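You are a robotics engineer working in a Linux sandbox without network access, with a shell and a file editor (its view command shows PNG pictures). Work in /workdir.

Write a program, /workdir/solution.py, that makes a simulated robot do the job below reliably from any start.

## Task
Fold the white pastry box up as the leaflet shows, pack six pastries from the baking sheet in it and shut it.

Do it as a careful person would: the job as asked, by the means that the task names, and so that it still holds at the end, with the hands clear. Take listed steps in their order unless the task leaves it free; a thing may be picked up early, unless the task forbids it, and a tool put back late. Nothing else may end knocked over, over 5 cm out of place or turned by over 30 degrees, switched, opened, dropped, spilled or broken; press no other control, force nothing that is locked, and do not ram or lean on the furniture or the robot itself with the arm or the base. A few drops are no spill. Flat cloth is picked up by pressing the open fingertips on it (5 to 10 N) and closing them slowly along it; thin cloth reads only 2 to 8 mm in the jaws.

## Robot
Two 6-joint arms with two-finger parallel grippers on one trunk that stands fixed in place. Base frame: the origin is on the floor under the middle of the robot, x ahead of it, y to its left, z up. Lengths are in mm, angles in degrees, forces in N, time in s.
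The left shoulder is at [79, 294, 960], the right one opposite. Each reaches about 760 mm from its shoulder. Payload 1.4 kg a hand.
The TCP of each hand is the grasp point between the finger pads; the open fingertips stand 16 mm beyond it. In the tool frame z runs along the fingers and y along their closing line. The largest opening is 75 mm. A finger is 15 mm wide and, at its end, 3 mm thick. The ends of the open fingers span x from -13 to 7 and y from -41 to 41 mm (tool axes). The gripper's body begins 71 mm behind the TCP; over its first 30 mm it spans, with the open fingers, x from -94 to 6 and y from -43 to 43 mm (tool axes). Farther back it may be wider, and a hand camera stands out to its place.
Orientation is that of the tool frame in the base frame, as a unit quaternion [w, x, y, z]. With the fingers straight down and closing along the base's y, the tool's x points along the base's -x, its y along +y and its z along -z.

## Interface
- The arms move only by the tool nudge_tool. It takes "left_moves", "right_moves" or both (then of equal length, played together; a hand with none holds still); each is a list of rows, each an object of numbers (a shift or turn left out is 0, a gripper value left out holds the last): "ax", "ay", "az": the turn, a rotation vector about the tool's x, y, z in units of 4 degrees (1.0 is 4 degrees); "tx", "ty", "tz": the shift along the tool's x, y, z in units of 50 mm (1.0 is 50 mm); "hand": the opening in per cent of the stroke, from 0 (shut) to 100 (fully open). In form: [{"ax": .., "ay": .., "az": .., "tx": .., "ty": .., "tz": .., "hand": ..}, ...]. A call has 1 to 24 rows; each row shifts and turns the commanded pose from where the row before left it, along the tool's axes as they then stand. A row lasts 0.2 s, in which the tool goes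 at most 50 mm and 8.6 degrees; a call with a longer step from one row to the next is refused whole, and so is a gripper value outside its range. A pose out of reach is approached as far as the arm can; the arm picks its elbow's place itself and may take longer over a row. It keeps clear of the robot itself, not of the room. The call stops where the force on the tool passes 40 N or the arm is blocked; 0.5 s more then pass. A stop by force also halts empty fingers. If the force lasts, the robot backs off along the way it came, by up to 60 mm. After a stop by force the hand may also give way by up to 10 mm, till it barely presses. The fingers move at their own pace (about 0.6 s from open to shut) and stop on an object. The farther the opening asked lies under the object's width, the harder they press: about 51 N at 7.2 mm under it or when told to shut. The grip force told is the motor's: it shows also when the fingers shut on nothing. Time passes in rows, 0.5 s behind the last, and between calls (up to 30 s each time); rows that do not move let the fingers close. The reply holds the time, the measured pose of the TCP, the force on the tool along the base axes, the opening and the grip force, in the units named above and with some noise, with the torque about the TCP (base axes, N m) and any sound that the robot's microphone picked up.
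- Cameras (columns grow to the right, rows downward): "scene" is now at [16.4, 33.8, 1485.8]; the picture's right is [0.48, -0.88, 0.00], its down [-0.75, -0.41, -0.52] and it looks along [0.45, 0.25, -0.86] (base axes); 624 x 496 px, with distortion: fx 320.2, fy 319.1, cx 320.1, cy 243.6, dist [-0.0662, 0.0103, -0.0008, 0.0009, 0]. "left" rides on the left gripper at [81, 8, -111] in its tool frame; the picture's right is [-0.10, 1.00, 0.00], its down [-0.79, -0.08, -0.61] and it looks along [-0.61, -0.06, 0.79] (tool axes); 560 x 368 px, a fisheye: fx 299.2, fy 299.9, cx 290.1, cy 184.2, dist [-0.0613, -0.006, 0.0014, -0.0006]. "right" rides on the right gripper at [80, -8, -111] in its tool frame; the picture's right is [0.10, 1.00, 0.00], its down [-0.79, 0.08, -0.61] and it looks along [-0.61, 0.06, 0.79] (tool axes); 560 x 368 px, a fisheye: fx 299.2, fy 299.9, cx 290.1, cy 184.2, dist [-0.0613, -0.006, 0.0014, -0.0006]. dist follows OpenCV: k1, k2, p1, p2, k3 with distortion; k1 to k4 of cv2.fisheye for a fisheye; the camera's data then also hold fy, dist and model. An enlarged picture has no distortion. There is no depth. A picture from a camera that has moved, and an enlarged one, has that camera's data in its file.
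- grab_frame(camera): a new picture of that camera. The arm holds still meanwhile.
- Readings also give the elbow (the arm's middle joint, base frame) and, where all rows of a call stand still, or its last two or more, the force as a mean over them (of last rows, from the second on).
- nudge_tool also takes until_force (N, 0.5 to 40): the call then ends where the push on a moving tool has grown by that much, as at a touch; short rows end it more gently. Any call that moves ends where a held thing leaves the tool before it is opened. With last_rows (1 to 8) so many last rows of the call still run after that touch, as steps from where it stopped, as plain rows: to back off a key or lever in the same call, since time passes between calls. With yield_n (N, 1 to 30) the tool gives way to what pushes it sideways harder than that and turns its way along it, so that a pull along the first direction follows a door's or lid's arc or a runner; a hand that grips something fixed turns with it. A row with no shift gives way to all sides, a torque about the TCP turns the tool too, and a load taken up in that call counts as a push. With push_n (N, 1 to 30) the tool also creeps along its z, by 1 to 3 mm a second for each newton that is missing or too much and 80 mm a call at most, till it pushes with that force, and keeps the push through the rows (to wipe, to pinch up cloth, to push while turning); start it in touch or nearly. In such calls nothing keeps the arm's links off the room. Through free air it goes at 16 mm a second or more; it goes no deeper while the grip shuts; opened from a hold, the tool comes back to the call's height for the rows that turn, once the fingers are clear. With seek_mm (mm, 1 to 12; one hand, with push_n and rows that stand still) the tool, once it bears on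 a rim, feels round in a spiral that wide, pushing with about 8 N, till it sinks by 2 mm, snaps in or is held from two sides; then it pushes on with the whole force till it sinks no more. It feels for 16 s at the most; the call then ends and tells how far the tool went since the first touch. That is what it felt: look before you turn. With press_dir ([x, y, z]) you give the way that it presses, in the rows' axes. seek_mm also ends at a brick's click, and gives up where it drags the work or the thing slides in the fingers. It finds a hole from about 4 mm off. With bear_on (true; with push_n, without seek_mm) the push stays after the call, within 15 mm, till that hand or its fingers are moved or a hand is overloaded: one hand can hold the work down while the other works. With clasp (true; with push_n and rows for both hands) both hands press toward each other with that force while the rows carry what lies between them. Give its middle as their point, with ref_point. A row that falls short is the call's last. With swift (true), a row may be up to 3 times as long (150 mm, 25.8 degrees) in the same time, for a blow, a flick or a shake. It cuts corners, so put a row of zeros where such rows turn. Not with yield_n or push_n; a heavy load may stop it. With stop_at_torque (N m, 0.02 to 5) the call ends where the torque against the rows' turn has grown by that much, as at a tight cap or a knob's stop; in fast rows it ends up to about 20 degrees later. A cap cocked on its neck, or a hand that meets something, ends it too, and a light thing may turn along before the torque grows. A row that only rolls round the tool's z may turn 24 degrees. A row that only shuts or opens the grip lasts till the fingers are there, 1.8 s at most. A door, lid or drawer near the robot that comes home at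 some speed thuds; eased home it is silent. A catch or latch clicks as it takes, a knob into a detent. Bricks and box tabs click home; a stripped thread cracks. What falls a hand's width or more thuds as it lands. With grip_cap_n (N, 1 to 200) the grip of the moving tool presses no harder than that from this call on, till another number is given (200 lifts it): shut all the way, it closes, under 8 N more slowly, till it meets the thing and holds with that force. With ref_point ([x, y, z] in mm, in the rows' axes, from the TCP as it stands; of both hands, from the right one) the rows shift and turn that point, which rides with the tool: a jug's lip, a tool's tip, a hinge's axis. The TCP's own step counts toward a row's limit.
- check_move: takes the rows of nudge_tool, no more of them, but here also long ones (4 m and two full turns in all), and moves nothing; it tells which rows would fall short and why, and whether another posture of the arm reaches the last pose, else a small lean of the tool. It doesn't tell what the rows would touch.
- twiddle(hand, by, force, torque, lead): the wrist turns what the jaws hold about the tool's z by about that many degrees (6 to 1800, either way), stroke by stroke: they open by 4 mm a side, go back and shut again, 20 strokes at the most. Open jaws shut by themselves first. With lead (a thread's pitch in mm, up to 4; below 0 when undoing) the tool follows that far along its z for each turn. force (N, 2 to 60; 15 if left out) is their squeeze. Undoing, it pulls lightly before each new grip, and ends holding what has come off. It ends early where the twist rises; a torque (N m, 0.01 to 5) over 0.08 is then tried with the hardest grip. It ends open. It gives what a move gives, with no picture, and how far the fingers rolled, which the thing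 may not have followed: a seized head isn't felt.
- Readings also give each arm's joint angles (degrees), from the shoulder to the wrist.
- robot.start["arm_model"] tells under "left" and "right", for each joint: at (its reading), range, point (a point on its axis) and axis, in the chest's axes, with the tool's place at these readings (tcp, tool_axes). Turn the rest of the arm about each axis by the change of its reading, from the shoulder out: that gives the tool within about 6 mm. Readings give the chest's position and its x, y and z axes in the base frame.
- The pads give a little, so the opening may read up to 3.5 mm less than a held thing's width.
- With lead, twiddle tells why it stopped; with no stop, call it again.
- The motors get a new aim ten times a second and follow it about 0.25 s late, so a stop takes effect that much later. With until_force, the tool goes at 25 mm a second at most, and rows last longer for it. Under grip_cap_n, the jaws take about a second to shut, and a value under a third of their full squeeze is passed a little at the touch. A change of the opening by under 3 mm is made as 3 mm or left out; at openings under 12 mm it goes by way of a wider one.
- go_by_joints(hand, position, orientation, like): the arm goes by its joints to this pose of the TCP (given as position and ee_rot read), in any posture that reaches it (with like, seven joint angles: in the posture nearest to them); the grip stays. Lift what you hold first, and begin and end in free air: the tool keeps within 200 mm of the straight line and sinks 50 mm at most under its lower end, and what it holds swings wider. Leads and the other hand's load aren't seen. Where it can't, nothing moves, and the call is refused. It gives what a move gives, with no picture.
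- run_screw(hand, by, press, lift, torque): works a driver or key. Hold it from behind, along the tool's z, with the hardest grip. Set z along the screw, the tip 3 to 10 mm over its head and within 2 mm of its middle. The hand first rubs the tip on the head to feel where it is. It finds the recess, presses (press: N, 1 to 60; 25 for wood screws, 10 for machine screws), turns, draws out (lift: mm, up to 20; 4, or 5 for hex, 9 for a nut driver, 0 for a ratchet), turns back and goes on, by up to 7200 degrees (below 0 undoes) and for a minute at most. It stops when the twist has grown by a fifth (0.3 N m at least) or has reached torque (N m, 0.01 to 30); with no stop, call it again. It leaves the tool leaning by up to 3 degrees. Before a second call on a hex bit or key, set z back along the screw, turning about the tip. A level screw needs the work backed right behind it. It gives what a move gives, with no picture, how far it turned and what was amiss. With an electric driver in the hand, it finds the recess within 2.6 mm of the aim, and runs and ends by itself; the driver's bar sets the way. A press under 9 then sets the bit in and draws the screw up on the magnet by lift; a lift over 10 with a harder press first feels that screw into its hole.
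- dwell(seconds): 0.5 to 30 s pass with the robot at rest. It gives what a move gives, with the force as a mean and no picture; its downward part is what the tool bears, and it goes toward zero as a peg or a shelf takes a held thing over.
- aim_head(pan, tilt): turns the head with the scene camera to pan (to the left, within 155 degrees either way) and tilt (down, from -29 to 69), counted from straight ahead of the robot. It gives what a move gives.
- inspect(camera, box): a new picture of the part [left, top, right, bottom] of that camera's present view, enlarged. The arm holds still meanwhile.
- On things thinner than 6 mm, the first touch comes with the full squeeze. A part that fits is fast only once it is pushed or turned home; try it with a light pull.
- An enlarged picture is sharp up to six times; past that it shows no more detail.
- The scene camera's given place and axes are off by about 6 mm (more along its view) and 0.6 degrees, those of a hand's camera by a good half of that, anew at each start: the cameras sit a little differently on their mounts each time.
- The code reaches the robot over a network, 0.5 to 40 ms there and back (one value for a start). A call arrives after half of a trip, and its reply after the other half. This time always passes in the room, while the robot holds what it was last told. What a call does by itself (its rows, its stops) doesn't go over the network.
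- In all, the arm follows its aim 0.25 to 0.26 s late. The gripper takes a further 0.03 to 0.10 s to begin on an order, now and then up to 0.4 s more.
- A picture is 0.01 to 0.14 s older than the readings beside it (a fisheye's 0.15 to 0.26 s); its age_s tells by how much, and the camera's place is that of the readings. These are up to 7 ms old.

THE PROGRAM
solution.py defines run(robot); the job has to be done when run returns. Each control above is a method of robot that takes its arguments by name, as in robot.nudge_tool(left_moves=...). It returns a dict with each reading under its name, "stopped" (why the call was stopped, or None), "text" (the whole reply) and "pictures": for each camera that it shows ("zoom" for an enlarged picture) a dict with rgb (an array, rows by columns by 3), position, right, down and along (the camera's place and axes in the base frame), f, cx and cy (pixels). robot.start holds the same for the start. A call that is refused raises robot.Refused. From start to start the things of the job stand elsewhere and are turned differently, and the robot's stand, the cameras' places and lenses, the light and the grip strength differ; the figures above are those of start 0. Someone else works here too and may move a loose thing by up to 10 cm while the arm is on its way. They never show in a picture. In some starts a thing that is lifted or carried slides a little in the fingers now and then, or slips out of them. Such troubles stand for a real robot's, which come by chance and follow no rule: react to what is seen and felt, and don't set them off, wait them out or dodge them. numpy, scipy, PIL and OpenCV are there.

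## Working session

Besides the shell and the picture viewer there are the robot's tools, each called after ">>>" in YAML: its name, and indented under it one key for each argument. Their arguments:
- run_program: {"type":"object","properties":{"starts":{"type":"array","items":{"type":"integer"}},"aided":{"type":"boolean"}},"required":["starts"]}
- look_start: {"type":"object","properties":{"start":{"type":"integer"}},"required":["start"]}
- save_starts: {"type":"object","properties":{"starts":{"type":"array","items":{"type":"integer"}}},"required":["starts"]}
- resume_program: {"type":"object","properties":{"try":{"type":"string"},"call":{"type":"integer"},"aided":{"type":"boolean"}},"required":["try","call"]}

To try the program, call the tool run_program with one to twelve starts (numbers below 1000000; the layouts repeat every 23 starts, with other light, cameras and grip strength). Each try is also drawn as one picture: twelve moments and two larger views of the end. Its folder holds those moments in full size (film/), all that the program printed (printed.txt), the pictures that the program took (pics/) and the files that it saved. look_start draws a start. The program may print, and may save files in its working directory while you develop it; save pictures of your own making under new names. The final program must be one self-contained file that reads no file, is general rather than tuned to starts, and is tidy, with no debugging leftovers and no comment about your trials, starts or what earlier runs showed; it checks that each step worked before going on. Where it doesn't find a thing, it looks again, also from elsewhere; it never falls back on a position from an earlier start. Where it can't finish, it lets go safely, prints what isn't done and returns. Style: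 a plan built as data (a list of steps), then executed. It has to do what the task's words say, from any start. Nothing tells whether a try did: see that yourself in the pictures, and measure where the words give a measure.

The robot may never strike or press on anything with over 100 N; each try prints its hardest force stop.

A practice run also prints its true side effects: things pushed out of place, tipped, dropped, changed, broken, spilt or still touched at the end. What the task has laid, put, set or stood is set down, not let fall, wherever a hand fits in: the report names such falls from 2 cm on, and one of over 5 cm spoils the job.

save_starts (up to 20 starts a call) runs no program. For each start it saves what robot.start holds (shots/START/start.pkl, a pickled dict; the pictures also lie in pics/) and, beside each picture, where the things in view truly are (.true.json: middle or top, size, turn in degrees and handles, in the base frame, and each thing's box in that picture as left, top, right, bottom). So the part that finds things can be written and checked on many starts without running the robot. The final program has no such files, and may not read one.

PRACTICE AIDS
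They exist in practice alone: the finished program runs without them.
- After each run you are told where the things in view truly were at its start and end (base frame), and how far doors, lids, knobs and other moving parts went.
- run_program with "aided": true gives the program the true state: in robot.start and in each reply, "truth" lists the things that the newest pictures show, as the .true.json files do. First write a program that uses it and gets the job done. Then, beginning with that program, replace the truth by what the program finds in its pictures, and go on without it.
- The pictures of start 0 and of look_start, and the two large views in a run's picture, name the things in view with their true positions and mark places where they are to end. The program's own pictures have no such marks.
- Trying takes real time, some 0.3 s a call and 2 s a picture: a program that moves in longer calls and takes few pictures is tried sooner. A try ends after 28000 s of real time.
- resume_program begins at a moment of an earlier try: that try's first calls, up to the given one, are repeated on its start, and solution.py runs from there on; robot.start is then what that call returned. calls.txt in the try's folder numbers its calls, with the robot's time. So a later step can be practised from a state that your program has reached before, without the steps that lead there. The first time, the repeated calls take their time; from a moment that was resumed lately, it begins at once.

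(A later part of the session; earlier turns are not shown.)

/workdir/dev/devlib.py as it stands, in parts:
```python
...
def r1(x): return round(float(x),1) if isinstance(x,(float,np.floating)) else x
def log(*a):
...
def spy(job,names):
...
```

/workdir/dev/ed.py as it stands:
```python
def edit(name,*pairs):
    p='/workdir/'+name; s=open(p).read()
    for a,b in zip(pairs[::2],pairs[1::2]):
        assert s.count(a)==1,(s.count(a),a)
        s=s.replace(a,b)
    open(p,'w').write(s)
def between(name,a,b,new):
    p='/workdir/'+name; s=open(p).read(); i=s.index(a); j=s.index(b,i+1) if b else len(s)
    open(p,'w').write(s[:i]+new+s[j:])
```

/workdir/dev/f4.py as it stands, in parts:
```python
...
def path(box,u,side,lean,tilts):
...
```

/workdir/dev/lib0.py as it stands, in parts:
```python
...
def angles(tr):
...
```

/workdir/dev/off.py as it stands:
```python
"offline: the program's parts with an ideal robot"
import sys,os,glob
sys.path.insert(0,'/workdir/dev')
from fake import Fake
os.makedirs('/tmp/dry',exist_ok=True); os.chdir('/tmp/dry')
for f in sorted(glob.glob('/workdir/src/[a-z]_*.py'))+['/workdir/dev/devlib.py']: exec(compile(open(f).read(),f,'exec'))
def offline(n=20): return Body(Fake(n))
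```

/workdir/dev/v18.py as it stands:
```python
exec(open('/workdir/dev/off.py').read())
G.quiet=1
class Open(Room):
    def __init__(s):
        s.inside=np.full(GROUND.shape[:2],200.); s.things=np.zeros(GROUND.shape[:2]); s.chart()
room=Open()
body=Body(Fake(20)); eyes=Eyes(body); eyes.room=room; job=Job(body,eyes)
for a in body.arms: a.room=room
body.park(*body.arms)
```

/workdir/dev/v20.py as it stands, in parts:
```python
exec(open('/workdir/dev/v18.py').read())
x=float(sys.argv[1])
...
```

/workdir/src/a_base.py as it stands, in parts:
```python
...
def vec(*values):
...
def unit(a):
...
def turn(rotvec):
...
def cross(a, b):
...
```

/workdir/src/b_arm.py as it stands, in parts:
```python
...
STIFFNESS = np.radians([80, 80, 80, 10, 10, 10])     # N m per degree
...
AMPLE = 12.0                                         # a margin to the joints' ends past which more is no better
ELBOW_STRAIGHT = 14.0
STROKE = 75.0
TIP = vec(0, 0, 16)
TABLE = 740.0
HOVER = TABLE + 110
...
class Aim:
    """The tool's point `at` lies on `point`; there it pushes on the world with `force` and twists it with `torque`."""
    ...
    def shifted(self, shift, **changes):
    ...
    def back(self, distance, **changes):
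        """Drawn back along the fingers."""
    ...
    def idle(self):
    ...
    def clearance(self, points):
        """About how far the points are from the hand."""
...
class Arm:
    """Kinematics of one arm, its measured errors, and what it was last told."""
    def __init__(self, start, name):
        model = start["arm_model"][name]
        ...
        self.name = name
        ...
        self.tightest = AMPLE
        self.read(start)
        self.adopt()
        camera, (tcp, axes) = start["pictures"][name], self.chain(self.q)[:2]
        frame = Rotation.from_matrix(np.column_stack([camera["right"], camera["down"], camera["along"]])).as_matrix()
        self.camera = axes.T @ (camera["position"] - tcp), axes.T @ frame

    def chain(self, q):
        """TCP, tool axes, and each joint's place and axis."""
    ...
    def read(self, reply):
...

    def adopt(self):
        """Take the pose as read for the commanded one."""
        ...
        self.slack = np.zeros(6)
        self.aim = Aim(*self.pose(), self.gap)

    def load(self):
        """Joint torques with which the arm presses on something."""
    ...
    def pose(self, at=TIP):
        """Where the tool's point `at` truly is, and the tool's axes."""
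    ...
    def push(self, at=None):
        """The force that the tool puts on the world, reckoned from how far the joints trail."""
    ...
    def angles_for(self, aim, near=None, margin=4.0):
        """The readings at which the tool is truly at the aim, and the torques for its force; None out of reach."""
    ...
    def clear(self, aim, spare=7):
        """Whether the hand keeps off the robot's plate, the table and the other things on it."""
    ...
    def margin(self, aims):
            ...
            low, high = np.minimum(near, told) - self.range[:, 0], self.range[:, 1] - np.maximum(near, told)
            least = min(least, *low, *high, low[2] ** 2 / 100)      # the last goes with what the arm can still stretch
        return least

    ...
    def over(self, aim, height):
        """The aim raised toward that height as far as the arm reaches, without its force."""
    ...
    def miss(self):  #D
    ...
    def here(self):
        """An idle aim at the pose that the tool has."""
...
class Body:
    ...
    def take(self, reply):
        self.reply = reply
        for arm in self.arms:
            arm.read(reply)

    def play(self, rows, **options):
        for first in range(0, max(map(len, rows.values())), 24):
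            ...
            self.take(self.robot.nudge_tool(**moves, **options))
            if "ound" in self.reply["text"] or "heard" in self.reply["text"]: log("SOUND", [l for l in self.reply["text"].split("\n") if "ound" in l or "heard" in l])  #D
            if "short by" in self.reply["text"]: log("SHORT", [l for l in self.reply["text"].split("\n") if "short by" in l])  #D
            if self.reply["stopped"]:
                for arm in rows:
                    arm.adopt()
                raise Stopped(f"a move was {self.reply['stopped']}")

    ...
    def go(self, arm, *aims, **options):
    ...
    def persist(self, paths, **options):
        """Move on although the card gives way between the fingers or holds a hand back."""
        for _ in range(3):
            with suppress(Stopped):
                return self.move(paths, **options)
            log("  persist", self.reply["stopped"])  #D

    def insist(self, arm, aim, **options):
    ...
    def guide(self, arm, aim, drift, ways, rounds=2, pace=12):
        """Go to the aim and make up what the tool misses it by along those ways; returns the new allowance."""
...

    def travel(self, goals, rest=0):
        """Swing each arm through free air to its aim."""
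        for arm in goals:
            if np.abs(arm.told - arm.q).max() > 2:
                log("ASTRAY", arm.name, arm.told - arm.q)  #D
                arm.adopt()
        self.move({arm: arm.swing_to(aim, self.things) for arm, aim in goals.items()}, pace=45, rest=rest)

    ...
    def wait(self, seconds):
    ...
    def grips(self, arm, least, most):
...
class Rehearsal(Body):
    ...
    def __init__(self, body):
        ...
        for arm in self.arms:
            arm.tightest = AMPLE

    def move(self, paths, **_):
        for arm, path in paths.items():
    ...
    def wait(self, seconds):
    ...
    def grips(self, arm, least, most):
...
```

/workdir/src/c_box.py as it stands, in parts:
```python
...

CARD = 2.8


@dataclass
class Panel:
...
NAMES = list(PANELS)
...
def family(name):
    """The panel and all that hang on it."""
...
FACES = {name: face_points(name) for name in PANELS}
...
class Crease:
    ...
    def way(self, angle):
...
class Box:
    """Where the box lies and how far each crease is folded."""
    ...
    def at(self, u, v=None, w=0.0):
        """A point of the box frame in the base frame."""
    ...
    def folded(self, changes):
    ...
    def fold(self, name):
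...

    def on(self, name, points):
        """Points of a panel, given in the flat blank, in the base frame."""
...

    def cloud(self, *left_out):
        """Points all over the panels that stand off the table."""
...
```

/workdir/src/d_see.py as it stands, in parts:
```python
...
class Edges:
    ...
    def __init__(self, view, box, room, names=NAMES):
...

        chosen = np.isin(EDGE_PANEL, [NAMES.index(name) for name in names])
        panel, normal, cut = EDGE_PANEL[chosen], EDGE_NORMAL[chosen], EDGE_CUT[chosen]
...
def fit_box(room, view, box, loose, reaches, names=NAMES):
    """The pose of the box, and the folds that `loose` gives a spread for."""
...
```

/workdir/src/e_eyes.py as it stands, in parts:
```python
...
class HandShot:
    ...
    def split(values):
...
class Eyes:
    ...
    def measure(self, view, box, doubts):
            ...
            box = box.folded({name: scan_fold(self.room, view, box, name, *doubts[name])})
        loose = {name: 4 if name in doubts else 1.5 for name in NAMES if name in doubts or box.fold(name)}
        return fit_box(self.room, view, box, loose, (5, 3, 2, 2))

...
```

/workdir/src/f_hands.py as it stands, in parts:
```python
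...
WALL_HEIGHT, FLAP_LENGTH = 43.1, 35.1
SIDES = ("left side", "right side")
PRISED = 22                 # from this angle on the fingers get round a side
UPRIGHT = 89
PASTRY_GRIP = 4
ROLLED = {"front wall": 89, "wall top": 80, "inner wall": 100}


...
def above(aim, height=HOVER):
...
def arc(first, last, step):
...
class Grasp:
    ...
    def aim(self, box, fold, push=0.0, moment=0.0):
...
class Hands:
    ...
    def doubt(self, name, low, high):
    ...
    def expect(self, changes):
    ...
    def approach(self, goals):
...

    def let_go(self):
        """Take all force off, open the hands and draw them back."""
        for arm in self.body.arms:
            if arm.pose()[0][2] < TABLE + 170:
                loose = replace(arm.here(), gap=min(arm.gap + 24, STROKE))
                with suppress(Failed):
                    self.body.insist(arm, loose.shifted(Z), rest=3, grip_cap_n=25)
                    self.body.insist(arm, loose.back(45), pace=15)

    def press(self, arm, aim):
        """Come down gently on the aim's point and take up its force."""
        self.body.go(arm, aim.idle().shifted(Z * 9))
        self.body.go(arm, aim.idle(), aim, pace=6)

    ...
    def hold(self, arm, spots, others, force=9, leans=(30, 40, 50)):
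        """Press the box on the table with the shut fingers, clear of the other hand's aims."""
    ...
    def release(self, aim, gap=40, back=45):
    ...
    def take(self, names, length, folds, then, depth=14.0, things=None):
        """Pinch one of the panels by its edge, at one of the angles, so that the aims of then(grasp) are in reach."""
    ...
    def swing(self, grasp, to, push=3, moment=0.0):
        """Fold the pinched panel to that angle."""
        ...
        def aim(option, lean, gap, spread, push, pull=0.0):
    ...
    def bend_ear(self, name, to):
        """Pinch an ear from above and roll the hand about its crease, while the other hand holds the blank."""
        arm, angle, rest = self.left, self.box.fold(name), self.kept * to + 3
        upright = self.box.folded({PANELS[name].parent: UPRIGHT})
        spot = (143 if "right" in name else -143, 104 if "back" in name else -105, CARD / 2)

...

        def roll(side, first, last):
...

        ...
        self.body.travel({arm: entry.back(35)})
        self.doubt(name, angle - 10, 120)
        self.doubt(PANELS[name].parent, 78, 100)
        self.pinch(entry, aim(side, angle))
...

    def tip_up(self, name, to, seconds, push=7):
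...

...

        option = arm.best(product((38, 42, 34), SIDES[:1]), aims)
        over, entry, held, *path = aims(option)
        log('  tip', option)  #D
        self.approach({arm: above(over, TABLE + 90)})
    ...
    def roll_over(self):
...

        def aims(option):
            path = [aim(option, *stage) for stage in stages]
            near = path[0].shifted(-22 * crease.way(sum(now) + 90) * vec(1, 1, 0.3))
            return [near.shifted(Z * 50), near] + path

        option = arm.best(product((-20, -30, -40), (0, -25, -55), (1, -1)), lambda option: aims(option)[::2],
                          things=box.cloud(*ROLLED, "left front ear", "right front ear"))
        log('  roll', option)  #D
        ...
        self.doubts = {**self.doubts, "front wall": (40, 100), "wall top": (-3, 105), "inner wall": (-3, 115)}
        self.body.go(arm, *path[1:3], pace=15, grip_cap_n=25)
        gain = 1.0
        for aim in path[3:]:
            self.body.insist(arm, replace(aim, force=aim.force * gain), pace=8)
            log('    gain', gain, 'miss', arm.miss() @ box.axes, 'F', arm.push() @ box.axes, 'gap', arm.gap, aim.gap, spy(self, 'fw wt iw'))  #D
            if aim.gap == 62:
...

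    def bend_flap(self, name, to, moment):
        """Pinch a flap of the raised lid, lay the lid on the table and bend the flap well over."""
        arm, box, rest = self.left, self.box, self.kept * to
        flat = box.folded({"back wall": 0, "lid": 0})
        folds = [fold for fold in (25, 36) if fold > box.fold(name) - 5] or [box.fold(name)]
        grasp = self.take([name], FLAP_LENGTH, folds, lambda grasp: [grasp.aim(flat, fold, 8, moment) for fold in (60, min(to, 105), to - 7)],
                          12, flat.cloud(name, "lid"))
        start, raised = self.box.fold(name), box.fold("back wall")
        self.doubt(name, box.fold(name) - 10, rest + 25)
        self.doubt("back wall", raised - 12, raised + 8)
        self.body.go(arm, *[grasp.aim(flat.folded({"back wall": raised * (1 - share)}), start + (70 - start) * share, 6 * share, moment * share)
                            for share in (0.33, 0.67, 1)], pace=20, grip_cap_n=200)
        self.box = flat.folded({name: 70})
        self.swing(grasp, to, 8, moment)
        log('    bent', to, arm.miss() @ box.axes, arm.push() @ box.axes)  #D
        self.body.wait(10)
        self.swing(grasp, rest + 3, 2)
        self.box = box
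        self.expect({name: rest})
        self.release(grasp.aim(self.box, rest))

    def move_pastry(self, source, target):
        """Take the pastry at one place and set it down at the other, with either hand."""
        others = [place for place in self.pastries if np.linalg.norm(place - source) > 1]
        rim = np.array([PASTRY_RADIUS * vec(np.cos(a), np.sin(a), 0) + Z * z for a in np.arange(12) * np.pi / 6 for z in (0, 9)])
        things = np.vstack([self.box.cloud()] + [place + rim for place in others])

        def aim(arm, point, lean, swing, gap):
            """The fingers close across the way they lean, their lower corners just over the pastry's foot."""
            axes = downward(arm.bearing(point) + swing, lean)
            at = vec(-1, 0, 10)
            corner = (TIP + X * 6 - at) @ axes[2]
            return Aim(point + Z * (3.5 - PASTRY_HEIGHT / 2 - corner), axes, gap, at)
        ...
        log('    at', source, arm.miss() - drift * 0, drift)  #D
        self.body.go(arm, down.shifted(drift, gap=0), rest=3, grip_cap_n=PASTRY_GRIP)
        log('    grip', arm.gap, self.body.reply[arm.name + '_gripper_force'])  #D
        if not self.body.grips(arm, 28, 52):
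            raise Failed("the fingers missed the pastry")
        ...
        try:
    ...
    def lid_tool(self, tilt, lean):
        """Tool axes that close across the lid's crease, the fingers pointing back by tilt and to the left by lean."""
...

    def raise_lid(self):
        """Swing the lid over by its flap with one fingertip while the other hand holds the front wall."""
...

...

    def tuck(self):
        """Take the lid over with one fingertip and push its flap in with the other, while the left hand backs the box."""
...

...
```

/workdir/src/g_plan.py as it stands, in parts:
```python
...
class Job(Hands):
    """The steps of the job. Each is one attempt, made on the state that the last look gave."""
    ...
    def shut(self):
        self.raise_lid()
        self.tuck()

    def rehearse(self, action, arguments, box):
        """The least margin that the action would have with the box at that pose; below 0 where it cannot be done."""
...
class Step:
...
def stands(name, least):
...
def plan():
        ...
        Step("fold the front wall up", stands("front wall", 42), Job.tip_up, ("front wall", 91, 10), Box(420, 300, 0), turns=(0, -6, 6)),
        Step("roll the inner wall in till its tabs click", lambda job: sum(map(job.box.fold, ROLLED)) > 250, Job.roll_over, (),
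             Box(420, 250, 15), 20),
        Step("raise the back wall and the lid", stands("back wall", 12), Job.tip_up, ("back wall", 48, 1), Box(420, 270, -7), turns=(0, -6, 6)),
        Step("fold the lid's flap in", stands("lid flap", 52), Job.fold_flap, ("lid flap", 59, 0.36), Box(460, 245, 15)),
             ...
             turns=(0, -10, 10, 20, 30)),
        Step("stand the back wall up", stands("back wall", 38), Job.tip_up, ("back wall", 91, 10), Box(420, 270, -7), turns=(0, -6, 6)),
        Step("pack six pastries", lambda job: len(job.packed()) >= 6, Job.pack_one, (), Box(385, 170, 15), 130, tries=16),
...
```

```bash
cd /workdir; cat dev/um.py; python3 dev/um.py 061_0:412 061_9:463
```

```text
"um.py RUN_START:n ... : matched (green) and unmatched (red) edge points"
exec(open('/workdir/dev/off.py').read())
T=[]
for arg in sys.argv[1:]:
    run,n=arg.split(':')
    r=[r for r in records('/workdir/runs/'+run.replace('_','_start')) if r['n']==int(n) and r['kind'] in('find','glance','spy')][0]
    eyes,view=unkeep(r); t=time.time(); fit=eyes.measure(view,r.get('got') or r['prior'],r.get('doubts',{})); b=fit.box
    print(arg,fit.matched,fit.expected,vec(b.x,b.y,b.yaw),{short(k):round(v) for k,v in b.folds.items()},round(time.time()-t,2))
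    e=Edges(view,b,eyes.room); off,found=e.steps(card_map(view),view.hidden,2); ok=found&(abs(off)<1.3)
    print('  ',{short(NAMES[p]):f'{ok[e.panel==p].sum()}/{(e.panel==p).sum()}' for p in np.unique(e.panel)})
    k=1.4; im=cv2.resize(view.rgb,None,fx=k,fy=k,interpolation=cv2.INTER_CUBIC)
    for p,o in zip(e.pixels,ok): cv2.circle(im,tuple(((p+.5)*k-.5).round().astype(int)),1,(0,255,0) if o else (255,0,0),-1)
    T.append(cv2.resize(im,(874,694)))
T+=[T[0]*0]*(len(T)%2)
cv2.imwrite('/tmp/m.png',np.vstack([np.hstack(T[i:i+2]) for i in range(0,len(T),2)])[...,::-1])
061_0:412 306 405 [421.8 268.4  -6.3] {'rs': 88, 'ls': 89, 'lfe': 88, 'lbe': 90, 'rfe': 89, 'rbe': 89, 'fw': 93, 'wt': 91, 'iw': 100, 'bw': 17} 0.58
   {'rs': '29/29', 'ls': '85/87', 'rfe': '1/32', 'lfe': '1/23', 'rbe': '25/25', 'lbe': '20/21', 'fw': '18/21', 'wt': '1/2', 'iw': '24/37', 'bw': '13/14', 'l': '5/6', 'rlw': '28/31', 'llw': '18/31', 'lf': '39/46'}
061_9:463 230 295 [438.  259.7 -51.1] {'ls': 89, 'rs': 88, 'lfe': 89, 'lbe': 88, 'rfe': 89, 'rbe': 89, 'fw': 92, 'wt': 90, 'iw': 100, 'bw': 17, 'lf': 55} 0.15
   {'rs': '29/29', 'ls': '29/29', 'rfe': '3/22', 'lfe': '2/22', 'rbe': '18/18', 'lbe': '20/22', 'fw': '45/57', 'iw': '23/35', 'bw': '7/9', 'l': '4/4', 'rlw': '30/31', 'llw': '28/30', 'lf': '38/39'}
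```

View /tmp/m.png

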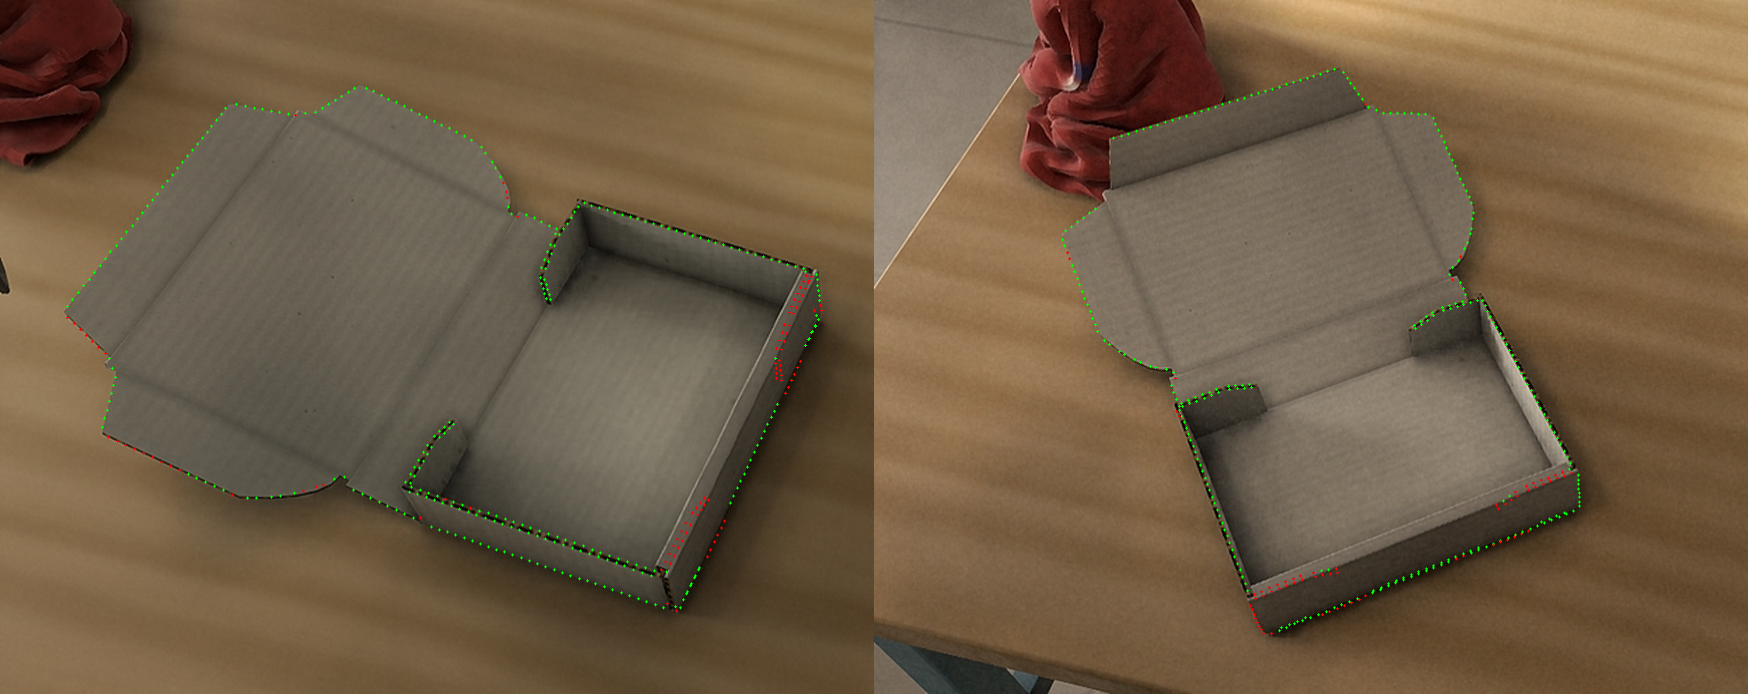

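```bash
cd /workdir; python3 - <<'EOF'
exec(open('/workdir/dev/ed.py').read())
edit('src/f_hands.py','''ROLLED = {"front wall": 89, "wall top": 80, "inner wall": 100}\n''','')
edit('src/c_box.py','''CARD = 2.8
''','''CARD = 2.8
ROLLED = {"front wall": 89, "wall top": 80, "inner wall": 100}      # the folds with the tabs in their slots
FRONT_EARS = ("left front ear", "right front ear")
''','''    def on(self, name, points):''','''    def rolled(self):
        return sum(map(self.fold, ROLLED)) > 245

    def on(self, name, points):''')
edit('src/d_see.py','[NAMES.index(name) for name in names])','[NAMES.index(name) for name in names if not (name in FRONT_EARS and box.rolled())])')
edit('src/e_eyes.py','''        loose = {name: 4 if name in doubts else 1.5 for name in NAMES if name in doubts or box.fold(name)}
        return fit_box(self.room, view, box, loose, (5, 3, 2, 2))''','''        locked = {**ROLLED, **dict.fromkeys(FRONT_EARS, 90)} if box.rolled() else {}
        loose = {name: 4 if name in doubts else 1.5 for name in NAMES if (name in doubts or box.fold(name)) and name not in locked}
        return fit_box(self.room, view, box.folded(locked), loose, (5, 3, 2, 2))''')
edit('src/g_plan.py','lambda job: sum(map(job.box.fold, ROLLED)) > 250','lambda job: job.box.rolled()')
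edit('src/f_hands.py','''box.cloud(*ROLLED, "left front ear", "right front ear")''','box.cloud(*ROLLED, *FRONT_EARS)')

# stops
edit('src/b_arm.py',
'''        self.read(start)
        self.adopt()
''','''        self.read(start)
        self.adopt(self.gap)
        self.astray = False         # whether a stop has left the robot's own command in doubt
''',
'''    def adopt(self):''','''    def adopt(self, gap):''',
'''        self.aim = Aim(*self.pose(), self.gap)

    def load''','''        self.aim = Aim(*self.pose(), gap)

    def load''',
'''                for arm in rows:
                    arm.adopt()
''','''                for arm in self.arms:
                    arm.adopt(arm.gap if arm in rows else arm.aim.gap)
                    arm.astray = True
''',
'''        for _ in range(3):
            with suppress(Stopped):
                return self.move(paths, **options)
''','''        holds = {arm: [arm.aim] for arm in self.arms if arm.aim.force.any()}
        for _ in range(3):
            with suppress(Stopped):
                return self.move(paths, **options)
            paths = {**holds, **paths}
''',
'''            if np.abs(arm.told - arm.q).max() > 2:
                log("ASTRAY", arm.name, arm.told - arm.q)  #D
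                arm.adopt()
''','''            if np.abs(arm.told - arm.q).max() > 2: log("ASTRAY", arm.name, arm.astray, arm.told - arm.q)  #D
            if arm.astray:
                self.reset(arm)
''',
'''    def travel(self''','''    def reset(self, arm):
        """Set the robot's command anew to the one that is reckoned with here."""
        tcp, axes = arm.chain(arm.told)[:2]
        quaternion = np.roll(Rotation.from_matrix(axes).as_quat(), 1)
        with suppress(self.robot.Refused):
            self.take(self.robot.go_by_joints(hand=arm.name, position=tcp.tolist(), orientation=quaternion.tolist(),
                                              like=list(map(float, self.reply[arm.name + "_joint angles"]))))
            arm.astray = bool(self.reply["stopped"])
        log("  reset", arm.name, arm.astray, arm.told - arm.q)  #D

    def travel(self''',
'''            arm.tightest = AMPLE

    def move''','''            arm.tightest, arm.astray = AMPLE, False

    def move''',
'''        self.reply = reply
        for arm''','''        self.reply = reply
        if "heard" in reply["text"]: log("SOUND", [l for l in reply["text"].split("\\n") if "heard" in l])  #D
        for arm''',
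'''            if "ound" in self.reply["text"] or "heard" in self.reply["text"]: log("SOUND", [l for l in self.reply["text"].split("\\n") if "ound" in l or "heard" in l])  #D\n''','',
)
EOF
(OMP_NUM_THREADS=1 python3 dev/v22.py 061_0 > /tmp/a.txt 2>&1 & OMP_NUM_THREADS=1 python3 dev/v22.py 061_20 061_9 > /tmp/b.txt 2>&1; wait); cat /tmp/a.txt /tmp/b.txt
cat > dev/v25.py <<'EOF'
"roll-over: chosen option and the wrist's deflection by station"
exec(open('/workdir/dev/v18.py').read())
F={'left side':88,'right side':88,**{n:88 for n in NAMES if 'ear' in n},'front wall':51}
got={}
old=Arm.best
def best(s,options,aims_of,*a,**k):
    o=old(s,options,aims_of,*a,**k)
    if s.name=='right':
        A=aims_of(o); d=[np.abs(s.angles_for(replace(x,force=-Z*f))[1]/STIFFNESS).max() if s.angles_for(replace(x,force=-Z*f)) else 99 for x,f in((A[4],12),(A[-1],20))]; got['o']=(o,np.round(d).astype(int).tolist())
    return o
Arm.best=best
for x,y,yaw in product((390,420),(190,220,250,280),(0,15,30,45)):
    got.clear(); job.box=b=Box(x,y,yaw,F); print(x,y,yaw,r1(job.rehearse(Job.roll_over,(),b)),got.get('o'),flush=True)
EOF
OMP_NUM_THREADS=1 python3 dev/v25.py
```

```text
570 5.2s q325/395=0.82 err [-0.1 -0.3 -0.3] llw-7 BAD bw=41 ls=89 l=4
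752 61.1s q0/0=0.00 BAD 
/workdir/runs/061_start0 44 [81. 91. 95.] time [0.2 5.2]
451 3.6s q278/348=0.80 err [ 0.8 -0.7  0.3]   lf=56 bw=16 l=0
453 0.3s q277/351=0.79 err [ 0.8 -0.6  0.3]   
455 0.4s q278/352=0.79 err [ 0.8 -0.6  0.3]   
457 0.4s q279/352=0.79 err [ 0.8 -0.6  0.3]   
459 0.4s q278/349=0.80 err [ 0.8 -0.7  0.3]   
461 0.3s q278/352=0.79 err [ 0.8 -0.6  0.3]   
/workdir/runs/061_start20 31 [79. 79. 96.] time [0.3 5.4]
/workdir/runs/061_start9 37 [89. 92. 97.] time [0.2 3. ]
390 190 0 12.0 ((-20, 0, 1), [8, 7])
390 190 15 12.0 ((-20, -25, 1), [7, 7])
390 190 30 12.0 ((-20, -25, 1), [6, 7])
390 190 45 12.0 ((-30, -25, 1), [6, 10])
390 220 0 12.0 ((-20, -55, 1), [9, 7])
390 220 15 12.0 ((-20, -55, 1), [7, 7])
390 220 30 12.0 ((-20, -55, 1), [6, 7])
390 220 45 12.0 ((-30, -55, 1), [6, 10])
390 250 0 11.3 ((-40, 0, 1), [12, 8])
390 250 15 12.0 ((-30, -55, 1), [10, 8])
390 250 30 12.0 ((-30, -25, 1), [8, 9])
390 250 45 12.0 ((-30, -55, 1), [6, 10])
390 280 0 -1.0 None
390 280 15 12.0 ((-40, -25, 1), [12, 11])
390 280 30 12.0 ((-30, -55, 1), [9, 9])
390 280 45 12.0 ((-40, -25, 1), [9, 14])
420 190 0 12.0 ((-20, -55, 1), [9, 7])
420 190 15 12.0 ((-20, -55, 1), [7, 7])
420 190 30 12.0 ((-20, -55, 1), [6, 7])
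420 190 45 12.0 ((-30, -55, 1), [6, 10])
420 220 0 12.0 ((-30, -25, 1), [10, 8])
420 220 15 12.0 ((-30, -25, 1), [10, 8])
420 220 30 11.7 ((-30, -25, 1), [8, 9])
420 220 45 12.0 ((-30, -55, 1), [6, 10])
420 250 0 10.3 ((-40, -25, 1), [12, 8])
420 250 15 12.0 ((-30, -55, 1), [10, 8])
420 250 30 12.0 ((-30, -55, 1), [8, 9])
420 250 45 12.0 ((-40, -25, 1), [9, 14])
420 280 0 -1.0 None
420 280 15 12.0 ((-40, -55, 1), [12, 11])
420 280 30 12.0 ((-40, -55, 1), [11, 13])
420 280 45 12.0 ((-40, -55, 1), [9, 14])
```

```bash
cd /workdir; python3 - <<'EOF'
exec(open('/workdir/dev/ed.py').read())
edit('src/b_arm.py','''            least = min(least, *low, *high, low[2] ** 2 / 100)      # the last goes with what the arm can still stretch
''','''            stretch, wind_up = low[2] ** 2 / 100, 4 * (MOST_TRAIL - np.abs(told - near).max())
            least = min(least, *low, *high, stretch, wind_up)
''','''ELBOW_STRAIGHT = 14.0
''','''MOST_TRAIL = 13.0                                    # a joint that trails its aim by more counts as blocked
ELBOW_STRAIGHT = 14.0
''')
between('src/f_hands.py','    def bend_flap(self','    def move_pastry','''    def bend_flap(self, name, to, moment):
        """Pinch a flap of the raised lid, rock the box back till the lid lies on the table and bend the flap well over."""
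        arm, box, rest = self.left, self.box, self.kept * to
        crease, raised = box.crease("back wall"), box.fold("back wall")
        flat = box.folded({"back wall": 0, "lid": 0})
        tray = crease.origin + (box.cloud(*family("back wall")) - crease.origin) @ turn(crease.axis * raised)
        folds = [fold for fold in (25, 36) if fold > box.fold(name) - 5] or [box.fold(name)]

        def rocked(grasp, share, first, last, push=0):
            shape = flat.folded({"back wall": raised * (1 - share), "lid": box.fold("lid") * (1 - share)})
            return grasp.aim(shape, first + (last - first) * share, push * share, moment * push * share / 6)

        def aims(grasp):
            return [grasp.aim(flat, fold, 8, moment) for fold in (60, min(to, 105), to - 7)] + [
                rocked(grasp, 0.5, rest, rest), grasp.aim(box, rest), replace(grasp.aim(box, rest), gap=36).back(40)]

        grasp = self.take([name], FLAP_LENGTH, folds, aims, 12, np.vstack([tray, flat.cloud(name, "lid")]))
        start, shares = self.box.fold(name), arc(0, raised, 10)[1:] / raised
        self.doubt(name, box.fold(name) - 10, rest + 25)
        self.doubt("back wall", raised - 15, raised + 8)
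        self.body.go(arm, *[rocked(grasp, share, start, 70, 6) for share in shares], pace=20, grip_cap_n=200)
        self.box = flat.folded({name: 70})
        self.swing(grasp, to, 8, moment)
        log('    bent', to, arm.miss() @ box.axes, arm.push() @ box.axes)  #D
        self.body.wait(10)
        self.swing(grasp, rest + 3, 2)
        self.body.go(arm, *[rocked(grasp, 1 - share, rest, rest + 3) for share in shares], pace=20)
        self.box = box
        self.expect({name: rest})
        self.release(grasp.aim(self.box, rest), 36, 40)

''')
EOF
cat > dev/v26.py <<'EOF'
"flaps: margin by station and raise"
exec(open('/workdir/dev/v18.py').read())
F={'left side':88,'right side':88,**{n:88 for n in NAMES if 'ear' in n},**ROLLED}
name,rest,m,extra={'f':('lid flap',59,.36,{}),'r':('right lid wing',92,.25,{'lid flap':59}),'l':('left lid wing',92,.25,{'lid flap':59,'right lid wing':92})}[sys.argv[1]]
for raised in eval(sys.argv[2]):
  for yaw in eval(sys.argv[3]):
    line=f'{sys.argv[1]} {raised} yaw {yaw:4d}: '
    for x in eval(sys.argv[4]):
        line+=f' x{x}'
        for y in eval(sys.argv[5]):
            job.box=b=Box(x,y,yaw,{**F,**extra,'back wall':raised}); line+=f' {job.rehearse(Job.fold_flap,(name,rest,m),b):2.0f}'
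    print(line,flush=True)
EOF
export OMP_NUM_THREADS=1; (python3 dev/v26.py f 17,40,50 0,20,40 420,460 200,250,300 > /tmp/a.txt;  python3 dev/v26.py l 17,40,50 -100,-80,-60 350,390 220,280,340 >> /tmp/a.txt) & python3 dev/v26.py r 17,40,50 -120,-100,-80 350,390 300,360,420 > /tmp/b.txt; wait; cat /tmp/a.txt /tmp/b.txt
```

```text
f 17 yaw    0:  x420 12 12 12 x460 12 12 12
f 17 yaw   20:  x420 12 10 -1 x460 12 12 12
f 17 yaw   40:  x420 -1 -1 -1 x460 12  5 -1
f 40 yaw    0:  x420 12 12 12 x460 12 12 12
f 40 yaw   20:  x420 12 12 12 x460 12 12 12
f 40 yaw   40:  x420 -1 -1 -1 x460 -1 -1 -1
f 50 yaw    0:  x420 12 12 12 x460 12 12 12
f 50 yaw   20:  x420 12 12 12 x460 12 12 12
f 50 yaw   40:  x420 -1 -1 -1 x460 -1 -1 -1
l 17 yaw -100:  x350 12  5 -1 x390 11 -1 -1
l 17 yaw  -80:  x350 12 12 12 x390 -1 12 12
l 17 yaw  -60:  x350 -1 12 12 x390 -1 -1 12
l 40 yaw -100:  x350 -1 -1 -1 x390 -1 -1 -1
l 40 yaw  -80:  x350 -1 -1 -1 x390 -1 -1 -1
l 40 yaw  -60:  x350 -1 -1 -1 x390 -1 -1 -1
l 50 yaw -100:  x350 -1 -1 -1 x390 -1 -1 -1
l 50 yaw  -80:  x350 -1 -1 -1 x390 -1 -1 -1
l 50 yaw  -60:  x350 -1 -1 -1 x390 -1 -1 -1
r 17 yaw -120:  x350 12 -1 -1 x390 -1 -1 -1
r 17 yaw -100:  x350 12 12 12 x390 12 12 -1
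r 17 yaw  -80:  x350 -1 12 12 x390 -1  4 12
r 40 yaw -120:  x350 -1 -1 -1 x390 -1 -1 -1
r 40 yaw -100:  x350 -1 -1 -1 x390 -1 -1 -1
r 40 yaw  -80:  x350 -1 -1 -1 x390 -1 -1 -1
r 50 yaw -120:  x350 -1 -1 -1 x390 -1 -1 -1
r 50 yaw -100:  x350 -1 -1 -1 x390 -1 -1 -1
r 50 yaw  -80:  x350 -1 -1 -1 x390 -1 -1 -1
```

```bash
cd /workdir; python3 - <<'EOF'
exec(open('/workdir/dev/ed.py').read())
between('src/f_hands.py','    def let_go(self','    def press(self','''    def let_go(self):
        """Take all force off, open the hands that hold something, and draw them back and up."""
        for arm in self.body.arms:
            if arm.here().clearance(self.box.cloud()) < 60 or arm.pose()[0][2] < HOVER:
                loose = replace(arm.here(), gap=min(arm.gap + 24, STROKE) if arm.gap > 1 else 0)
                with suppress(Failed):
                    self.body.insist(arm, loose.shifted(Z), rest=3, grip_cap_n=25)
                with suppress(Failed):
                    self.body.insist(arm, loose.back(45), pace=12)
                with suppress(Failed):
                    self.body.insist(arm, arm.over(arm.aim, arm.aim.point[2] + 70), pace=15)

''')
between('src/f_hands.py','    def raise_lid(self','    def tuck(self','''    def lifting(self, wall, lid, tilt):
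        """One fingertip behind the flap keeps the back wall and the lid at these angles."""
        crease, flap = self.box.crease("back wall"), self.box.fold("lid flap") + 2
        shape = self.box.folded({"back wall": wall, "lid": lid, "lid flap": flap})
        point, normal = shape.on("lid flap", (70, 278, 0)), shape.crease("lid flap").way(flap + 90)
        lever = cross(crease.axis, point - shape.crease("lid" if wall > 80 else "back wall").origin) @ normal
        return Aim(point, self.lid_tool(-tilt, min(0, 1.2 * (tilt - 38))), 0, TIP - Y * 2, normal * 160 / lever)

    def behind(self, wall, lid):
        """The fingertip a little way off the flap."""
        touch = self.lifting(wall, lid, 28)
        return touch.idle().shifted(-18 * unit(touch.force))

    def raise_lid(self, *further):
        """Swing the back wall upright by the lid's flap while the other hand holds the front wall; returns the hand's allowance."""
        left, right, box = self.left, self.right, self.box
        back, now = box.axes[:, 1], (box.fold("back wall"), box.fold("lid"))
        stages = [(wall, max(lid, now[1]), tilt) for wall, lid, tilt in RAISING if wall > min(now[0] + 4, 87)]

        def clamp(option):
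            aim = Aim(box.at(option[1], -73.3, 28), self.lid_tool(0, option[0]), 26)
            return [aim.back(45), aim]

        over, held = clamp(right.best(product((-35, -25, -45), (-60, -40, -78)), clamp, things=box.on("left side", FACES["left side"])))
        near = left.best([self.behind(*now)], lambda near: [near] + [self.lifting(*stage) for stage in (*stages, *further)])
        self.approach({right: above(over, TABLE + 100), left: left.over(near.shifted(back * 10), near.point[2] + 45)})
        self.doubts = {**self.doubts, "back wall": (now[0] - 5, 98), "lid": (now[1] - 5, 100), "lid flap": (box.fold("lid flap") - 15, 100)}
        self.body.go(right, over, held, pace=20)
        self.body.go(right, replace(held, gap=0), rest=1, grip_cap_n=40)
        self.body.go(right, replace(held, gap=0, force=-4 * Z), pace=10)
        drift = self.body.guide(left, near, np.zeros(3), np.array([back, Z]), pace=20)
        for stage in stages:
            drift = self.body.guide(left, self.lifting(*stage), drift, np.array([back, Z]), 1)
            log('    raised', vec(*stage), left.miss() @ box.axes, spy(self, 'bw l lf'))  #D
        return drift

    def unclamp(self):
        loose = replace(self.right.aim.idle(), gap=26)
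        away = loose.back(20).shifted(Z * 12)
        self.body.go(self.right, loose, loose, loose, away, away.shifted(Z * 20 - self.box.axes[:, 1] * 90))

    def stand_back_wall(self):
        """Keep the back wall upright a while, then let it sink back as far as it will."""
        drift = self.raise_lid()
        self.body.wait(10)
        rest = self.behind(38, 6)
        self.body.go(self.left, *[self.lifting(*stage).shifted(drift) for stage in RAISING[-2:0:-1]], rest, pace=14)
        self.body.go(self.left, self.left.over(rest.shifted(self.box.axes[:, 1] * 10), rest.point[2] + 60))
        self.unclamp()
        self.expect({"back wall": 46, "lid": 11})

    def swing_lid(self):
        """Bring the lid over the box, and leave it held there by the left fingertip."""
        drift, plane = self.raise_lid(*SWINGING), np.array([self.box.axes[:, 1], Z])
        self.unclamp()
        for stage in SWINGING:
            drift = self.body.guide(self.left, self.lifting(*stage), drift, plane, 1 + 2 * (stage == SWINGING[-1]))
            log('    raised', vec(*stage), self.left.miss() @ self.box.axes, spy(self, 'bw l lf'))  #D
        self.expect({"back wall": 90, "lid": SWINGING[-1][1]})

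''')
edit('src/f_hands.py','PASTRY_GRIP = 4\n','''PASTRY_GRIP = 3
RAISING = [(28, 3, 28), (44, 7, 28), (60, 10, 28), (76, 11, 28), (88, 14, 32)]      # back wall, lid, and the pushing finger's tilt
SWINGING = [(90, 28, 38), (90, 43, 44), (90, 57, 46)]
''',
'''        self.body.go(arm, down.shifted(drift, gap=0), rest=3, grip_cap_n=PASTRY_GRIP)
''','''        self.body.go(arm, down.shifted(drift, gap=0), rest=14, grip_cap_n=PASTRY_GRIP)
''',
'if not self.body.grips(arm, 28, 52):','if not self.body.grips(arm, 25, 52):',
# ears
'''arm, angle, rest = self.left, self.box.fold(name), self.kept * to + 3
''','''arm, angle, rest = self.left, max(self.box.fold(name), self.box.fold(name) / 4), self.kept * to + 3
''',
'''        self.doubt(name, angle - 10, 120)
''','''        self.doubt(name, self.box.fold(name) - 10, 120)
''',
# roll
'''            near = path[0].shifted(-22 * crease.way(sum(now) + 90) * vec(1, 1, 0.3))
            return [near.shifted(Z * 50), near] + path
''','''            near = path[0].shifted(36 * crease.out - 3 * Z)
            return [near.shifted(Z * 50), near] + path + [replace(path[-1], force=-Z * 20)]
''',
'''lambda option: aims(option)[::2],
''','''lambda option: aims(option)[::-1],
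''',
'''        path = aims(option)
        self.hold(''','''        path = aims(option)[:-1]
        self.hold(''',
'''        self.body.go(arm, *path[1:3], pace=15, grip_cap_n=25)
        gain = 1.0
        for aim in path[3:]:
            self.body.insist(arm, replace(aim, force=aim.force * gain), pace=8)
''','''        drift, gain = self.body.guide(arm, path[1], np.zeros(3), np.eye(3)), 1.0
        self.body.go(arm, path[2].shifted(drift), pace=12, grip_cap_n=25)
        log('    near', drift, arm.miss() @ box.axes)  #D
        for aim in path[3:]:
            self.body.insist(arm, aim.shifted(drift, force=aim.force * gain), pace=8)
''',
)
edit('src/g_plan.py','''        self.raise_lid()
        self.tuck()''','''        self.swing_lid()
        self.tuck()''',
'Box(420, 250, 15), 20)','Box(405, 235, 22), 20)',
'''Step("stand the back wall up", stands("back wall", 38), Job.tip_up, ("back wall", 91, 10), Box(420, 270, -7), turns=(0, -6, 6)),''',
'''Step("stand the back wall up", stands("back wall", 33), Job.stand_back_wall, (), Box(425, 240, 27), 15),''',
'"raise the back wall and the lid"','"fold the back wall and the lid up"')
EOF
dev/mk 'G.help=False'; export OMP_NUM_THREADS=1; (python3 dev/fake.py 0 12 &  python3 dev/fake.py 20 9; wait); grep -E '^==|pose|FAIL|!!' /tmp/dry20/log.txt | cut -c1-120 | sed -n 1,90p
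```

```text
built
all done
20 pastries 6 DONE 527 calls 1094 s; cpu 40 failed 0 !! 0 carries 13
all done
0 pastries 6 DONE 500 calls 1023 s; cpu 42 failed 0 !! 15 carries 11
all done
9 pastries 6 DONE 522 calls 1090 s; cpu 39 failed 0 !! 1 carries 13
all done
12 pastries 6 DONE 526 calls 1092 s; cpu 46 failed 0 !! 16 carries 14
== 0 find the flat blank (call 0)
== 1 prise a side up (call 24)
  pose [440. 280. -70.]  margin 12.0 of 1
  pose [440. 280. -70.] here margin 15.0 of 1
  pose [440. 280. -70.] here margin 15.0 of 1
== 2 prise the left side up (call 52)
== 3 prise the right side up (call 52)
  pose [400. 290. -92.]  margin 12.0 of 1
  pose [400. 290. -92.] here margin 15.0 of 1
  pose [400. 290. -92.] here margin 15.0 of 1
== 4 fold the left side up (call 82)
  pose [400. 290. -92.] here margin 15.0 of 1
  pose [400. 290. -92.] here margin 15.0 of 1
== 5 fold the right side up (call 106)
  pose [400. 290. -92.] here margin 15.0 of 1
== 6 fold the right back ear in (call 118)
  pose [395. 250.  -3.]  margin 12.0 of 1
  pose [395. 250.  -3.] here margin 15.0 of 1
== 7 fold the right front ear in (call 146)
  pose [395. 250.  -3.] here margin 10.2 of 1
== 8 fold the left back ear in (call 166)
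  pose [395. 250.  -3.] here margin 15.0 of 1
== 9 fold the left front ear in (call 184)
  pose [365. 250.  -3.]  margin 7.1 of 3
  pose [365. 250.  -3.] here margin 10.1 of 1
== 10 fold the front wall up (call 212)
  pose [420. 300.   0.]  margin 9.9 of 1
  pose [420. 300.   0.] here margin 12.9 of 1
== 11 roll the inner wall in till its tabs click (call 234)
  pose [405. 235.  22.]  margin 12.0 of 1
  pose [405. 235.  22.] here margin 15.0 of 1
== 12 fold the back wall and the lid up (call 273)
  pose [420. 270.  -7.]  margin 12.0 of 1
  pose [420. 270.  -7.] here margin 15.0 of 1
== 13 fold the lid's flap in (call 296)
  pose [460. 245.  15.]  margin 12.0 of 1
  pose [460. 245.  15.] here margin 15.0 of 1
== 14 fold the lid's right wing in (call 318)
  pose [380. 350. -90.]  margin 12.0 of 1
  pose [380. 350. -90.] here margin 15.0 of 1
== 15 fold the lid's left wing in (call 341)
  pose [380. 250. -90.]  margin 12.0 of 1
  pose [380. 250. -90.] here margin 15.0 of 1
== 16 stand the back wall up (call 363)
  pose [425. 240.  27.]  margin 12.0 of 1
  pose [425. 240.  27.]  margin 12.0 of 1
  pose [425. 240.  27.] here margin 15.0 of 1
== 17 pack six pastries (call 401)
  pose [425. 240.  27.] here margin 12.0 of 1
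  pose [425. 240.  27.] here margin 9.5 of 1
  pose [425. 240.  27.] here margin 8.4 of 1
  pose [355. 170.  15.]  margin 8.9 of 3
  pose [355. 170.  15.] here margin 11.9 of 1
  pose [355. 170.  15.] here margin 15.0 of 1
  pose [355. 170.  15.] here margin 11.6 of 1
== 18 shut the lid (call 495)
  pose [425. 240.  27.]  margin 8.5 of 1
  pose [425. 240.  27.] here margin 11.5 of 1
```

```bash
cd /workdir; for s in 0 12 9; do echo S$s; awk '/^==/{h=$0} /!!/{if(h!=p)print h; p=h; print}' /tmp/dry$s/log.txt | cut -c1-70 | head -24; done; grep -E '^== (6|7|8|9) |pose' /tmp/dry12/log.txt | sed -n '/== 6/,/== 9/p' | cut -c1-80
cat > dev/v27.py <<'EOF'
"ears: margin by station"
exec(open('/workdir/dev/v18.py').read())
E=("right back ear", "right front ear", "left back ear", "left front ear")
F={'left side':88,'right side':88}
for yaw in eval(sys.argv[1]):
  for x in eval(sys.argv[2]):
    line=f'yaw {yaw:4d} x{x}:'
    for y in eval(sys.argv[3]):
        line+=f'  y{y}'
        for i,name in enumerate(E):
            job.box=b=Box(x,y,yaw,{**F,**{n:88 if k<i else -15 for k,n in enumerate(E)}}); line+=f' {job.rehearse(Job.fold_ear,(name,),b):2.0f}'
    print(line,flush=True)
EOF
export OMP_NUM_THREADS=1; (python3 dev/v27.py -20,-5 350,380,410 190,220,250,280 > /tmp/a.txt & python3 dev/v27.py 10,25 350,380,410 190,220,250,280 > /tmp/b.txt; wait); cat /tmp/a.txt /tmp/b.txt
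```

```text
S0
== 9 fold the left front ear in (call 174)
  !! call 177: hands 1000000000 table 2 plate 98
  !! call 178: hands 1000000000 table 2 plate 73
  !! call 179: hands 1000000000 table 2 plate 51
  !! call 180: hands 1000000000 table 2 plate 51
  !! call 181: hands 1000000000 table 2 plate 50
  !! call 182: hands 1000000000 table 2 plate 57
  !! call 183: hands 1000000000 table 2 plate 54
  !! call 184: hands 1000000000 table 2 plate 56
  !! call 185: hands 1000000000 table 2 plate 56
  !! call 186: hands 1000000000 table 2 plate 56
  !! call 187: hands 1000000000 table 2 plate 66
  !! call 188: hands 1000000000 table 2 plate 70
== 10 fold the front wall up (call 203)
  !! call 208: hands 1000000000 table -5 plate 88
== 15 fold the lid's left wing in (call 333)
  !! call 334: hands 1000000000 table -141 plate 94
== 17 pack six pastries (call 393)
  !! call 434: hands 1000000000 table -48 plate 94
S12
== 9 fold the left front ear in (call 174)
  !! call 175: hands 1000000000 table -39 plate 96
  !! call 177: hands 1000000000 table 2 plate 96
  !! call 178: hands 1000000000 table 2 plate 49
  !! call 179: hands 1000000000 table 2 plate 49
  !! call 180: hands 1000000000 table 2 plate 49
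  !! call 181: hands 1000000000 table 2 plate 56
  !! call 182: hands 1000000000 table 2 plate 24
  !! call 183: hands 1000000000 table 2 plate 26
  !! call 184: hands 1000000000 table 2 plate 29
  !! call 185: hands 1000000000 table 2 plate 29
  !! call 186: hands 1000000000 table 2 plate 66
  !! call 187: hands 1000000000 table 2 plate 74
  !! call 188: hands 1000000000 table 2 plate 98
== 11 roll the inner wall in till its tabs click (call 224)
  !! call 226: hands 1000000000 table 2 plate 108
== 14 fold the lid's right wing in (call 308)
  !! call 320: hands 1000000000 table -19 plate 94
== 17 pack six pastries (call 401)
  !! call 436: hands 1000000000 table 4 plate 94
S9
== 7 fold the right front ear in (call 143)
  !! call 150: hands 1000000000 table 22 plate 10
== 6 fold the right back ear in (call 107)
  pose [395. 250.  -3.]  margin 12.0 of 1
  pose [395. 250.  -3.] here margin 15.0 of 1
== 7 fold the right front ear in (call 136)
  pose [395. 250.  -3.] here margin 10.9 of 1
== 8 fold the left back ear in (call 156)
  pose [395. 250.  -3.] here margin 15.0 of 1
== 9 fold the left front ear in (call 174)
yaw  -20 x350:  y190 12 -1 12 -1  y220 11 -1 12 -1  y250  7 -1 12 -1  y280 -1 -1 12 -1
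yaw  -20 x380:  y190 12 -1 12 12  y220 11 -1 12 12  y250  7 -1 12 12  y280 -1 -1 12 12
yaw  -20 x410:  y190 12 -1 12 12  y220 11 -1 12 12  y250  7 -1 12 12  y280 -1 -1 12 12
yaw   -5 x350:  y190 12 -1 12 -1  y220 12 -1 12 -1  y250 12 -1 12 -1  y280 12 -1 12 -1
yaw   -5 x380:  y190 12  5 12 12  y220 12  4 12 12  y250 12  3 12 10  y280 12  2 12  4
yaw   -5 x410:  y190 12  7 12 12  y220 12 10 12  9  y250 12 12 12  3  y280 12 10 12  3
yaw   10 x350:  y190 12 -1 -1 12  y220 12 -1 -1  9  y250 12 -1 -1 -1  y280 12  4 -1 -1
yaw   10 x380:  y190 12 -1 12  8  y220 12 -1 12 -1  y250 12 -1 12 -1  y280 12  5 12  2
yaw   10 x410:  y190 12 -1 12 -1  y220 12 -1 12 -1  y250 12 -1 12 -1  y280 12  6 12 -1
yaw   25 x350:  y190 12 -1 -1 -1  y220 12 -1 -1 -1  y250 12 -1 -1 -1  y280 12 -1 -1 -1
yaw   25 x380:  y190 12 -1 -1 -1  y220 12 -1 -1 -1  y250 12 -1 -1 -1  y280 12 -1 -1 -1
yaw   25 x410:  y190 12 -1 -1 -1  y220 12 -1 -1 -1  y250 12 -1  9 -1  y280 12 -1 12 -1
```

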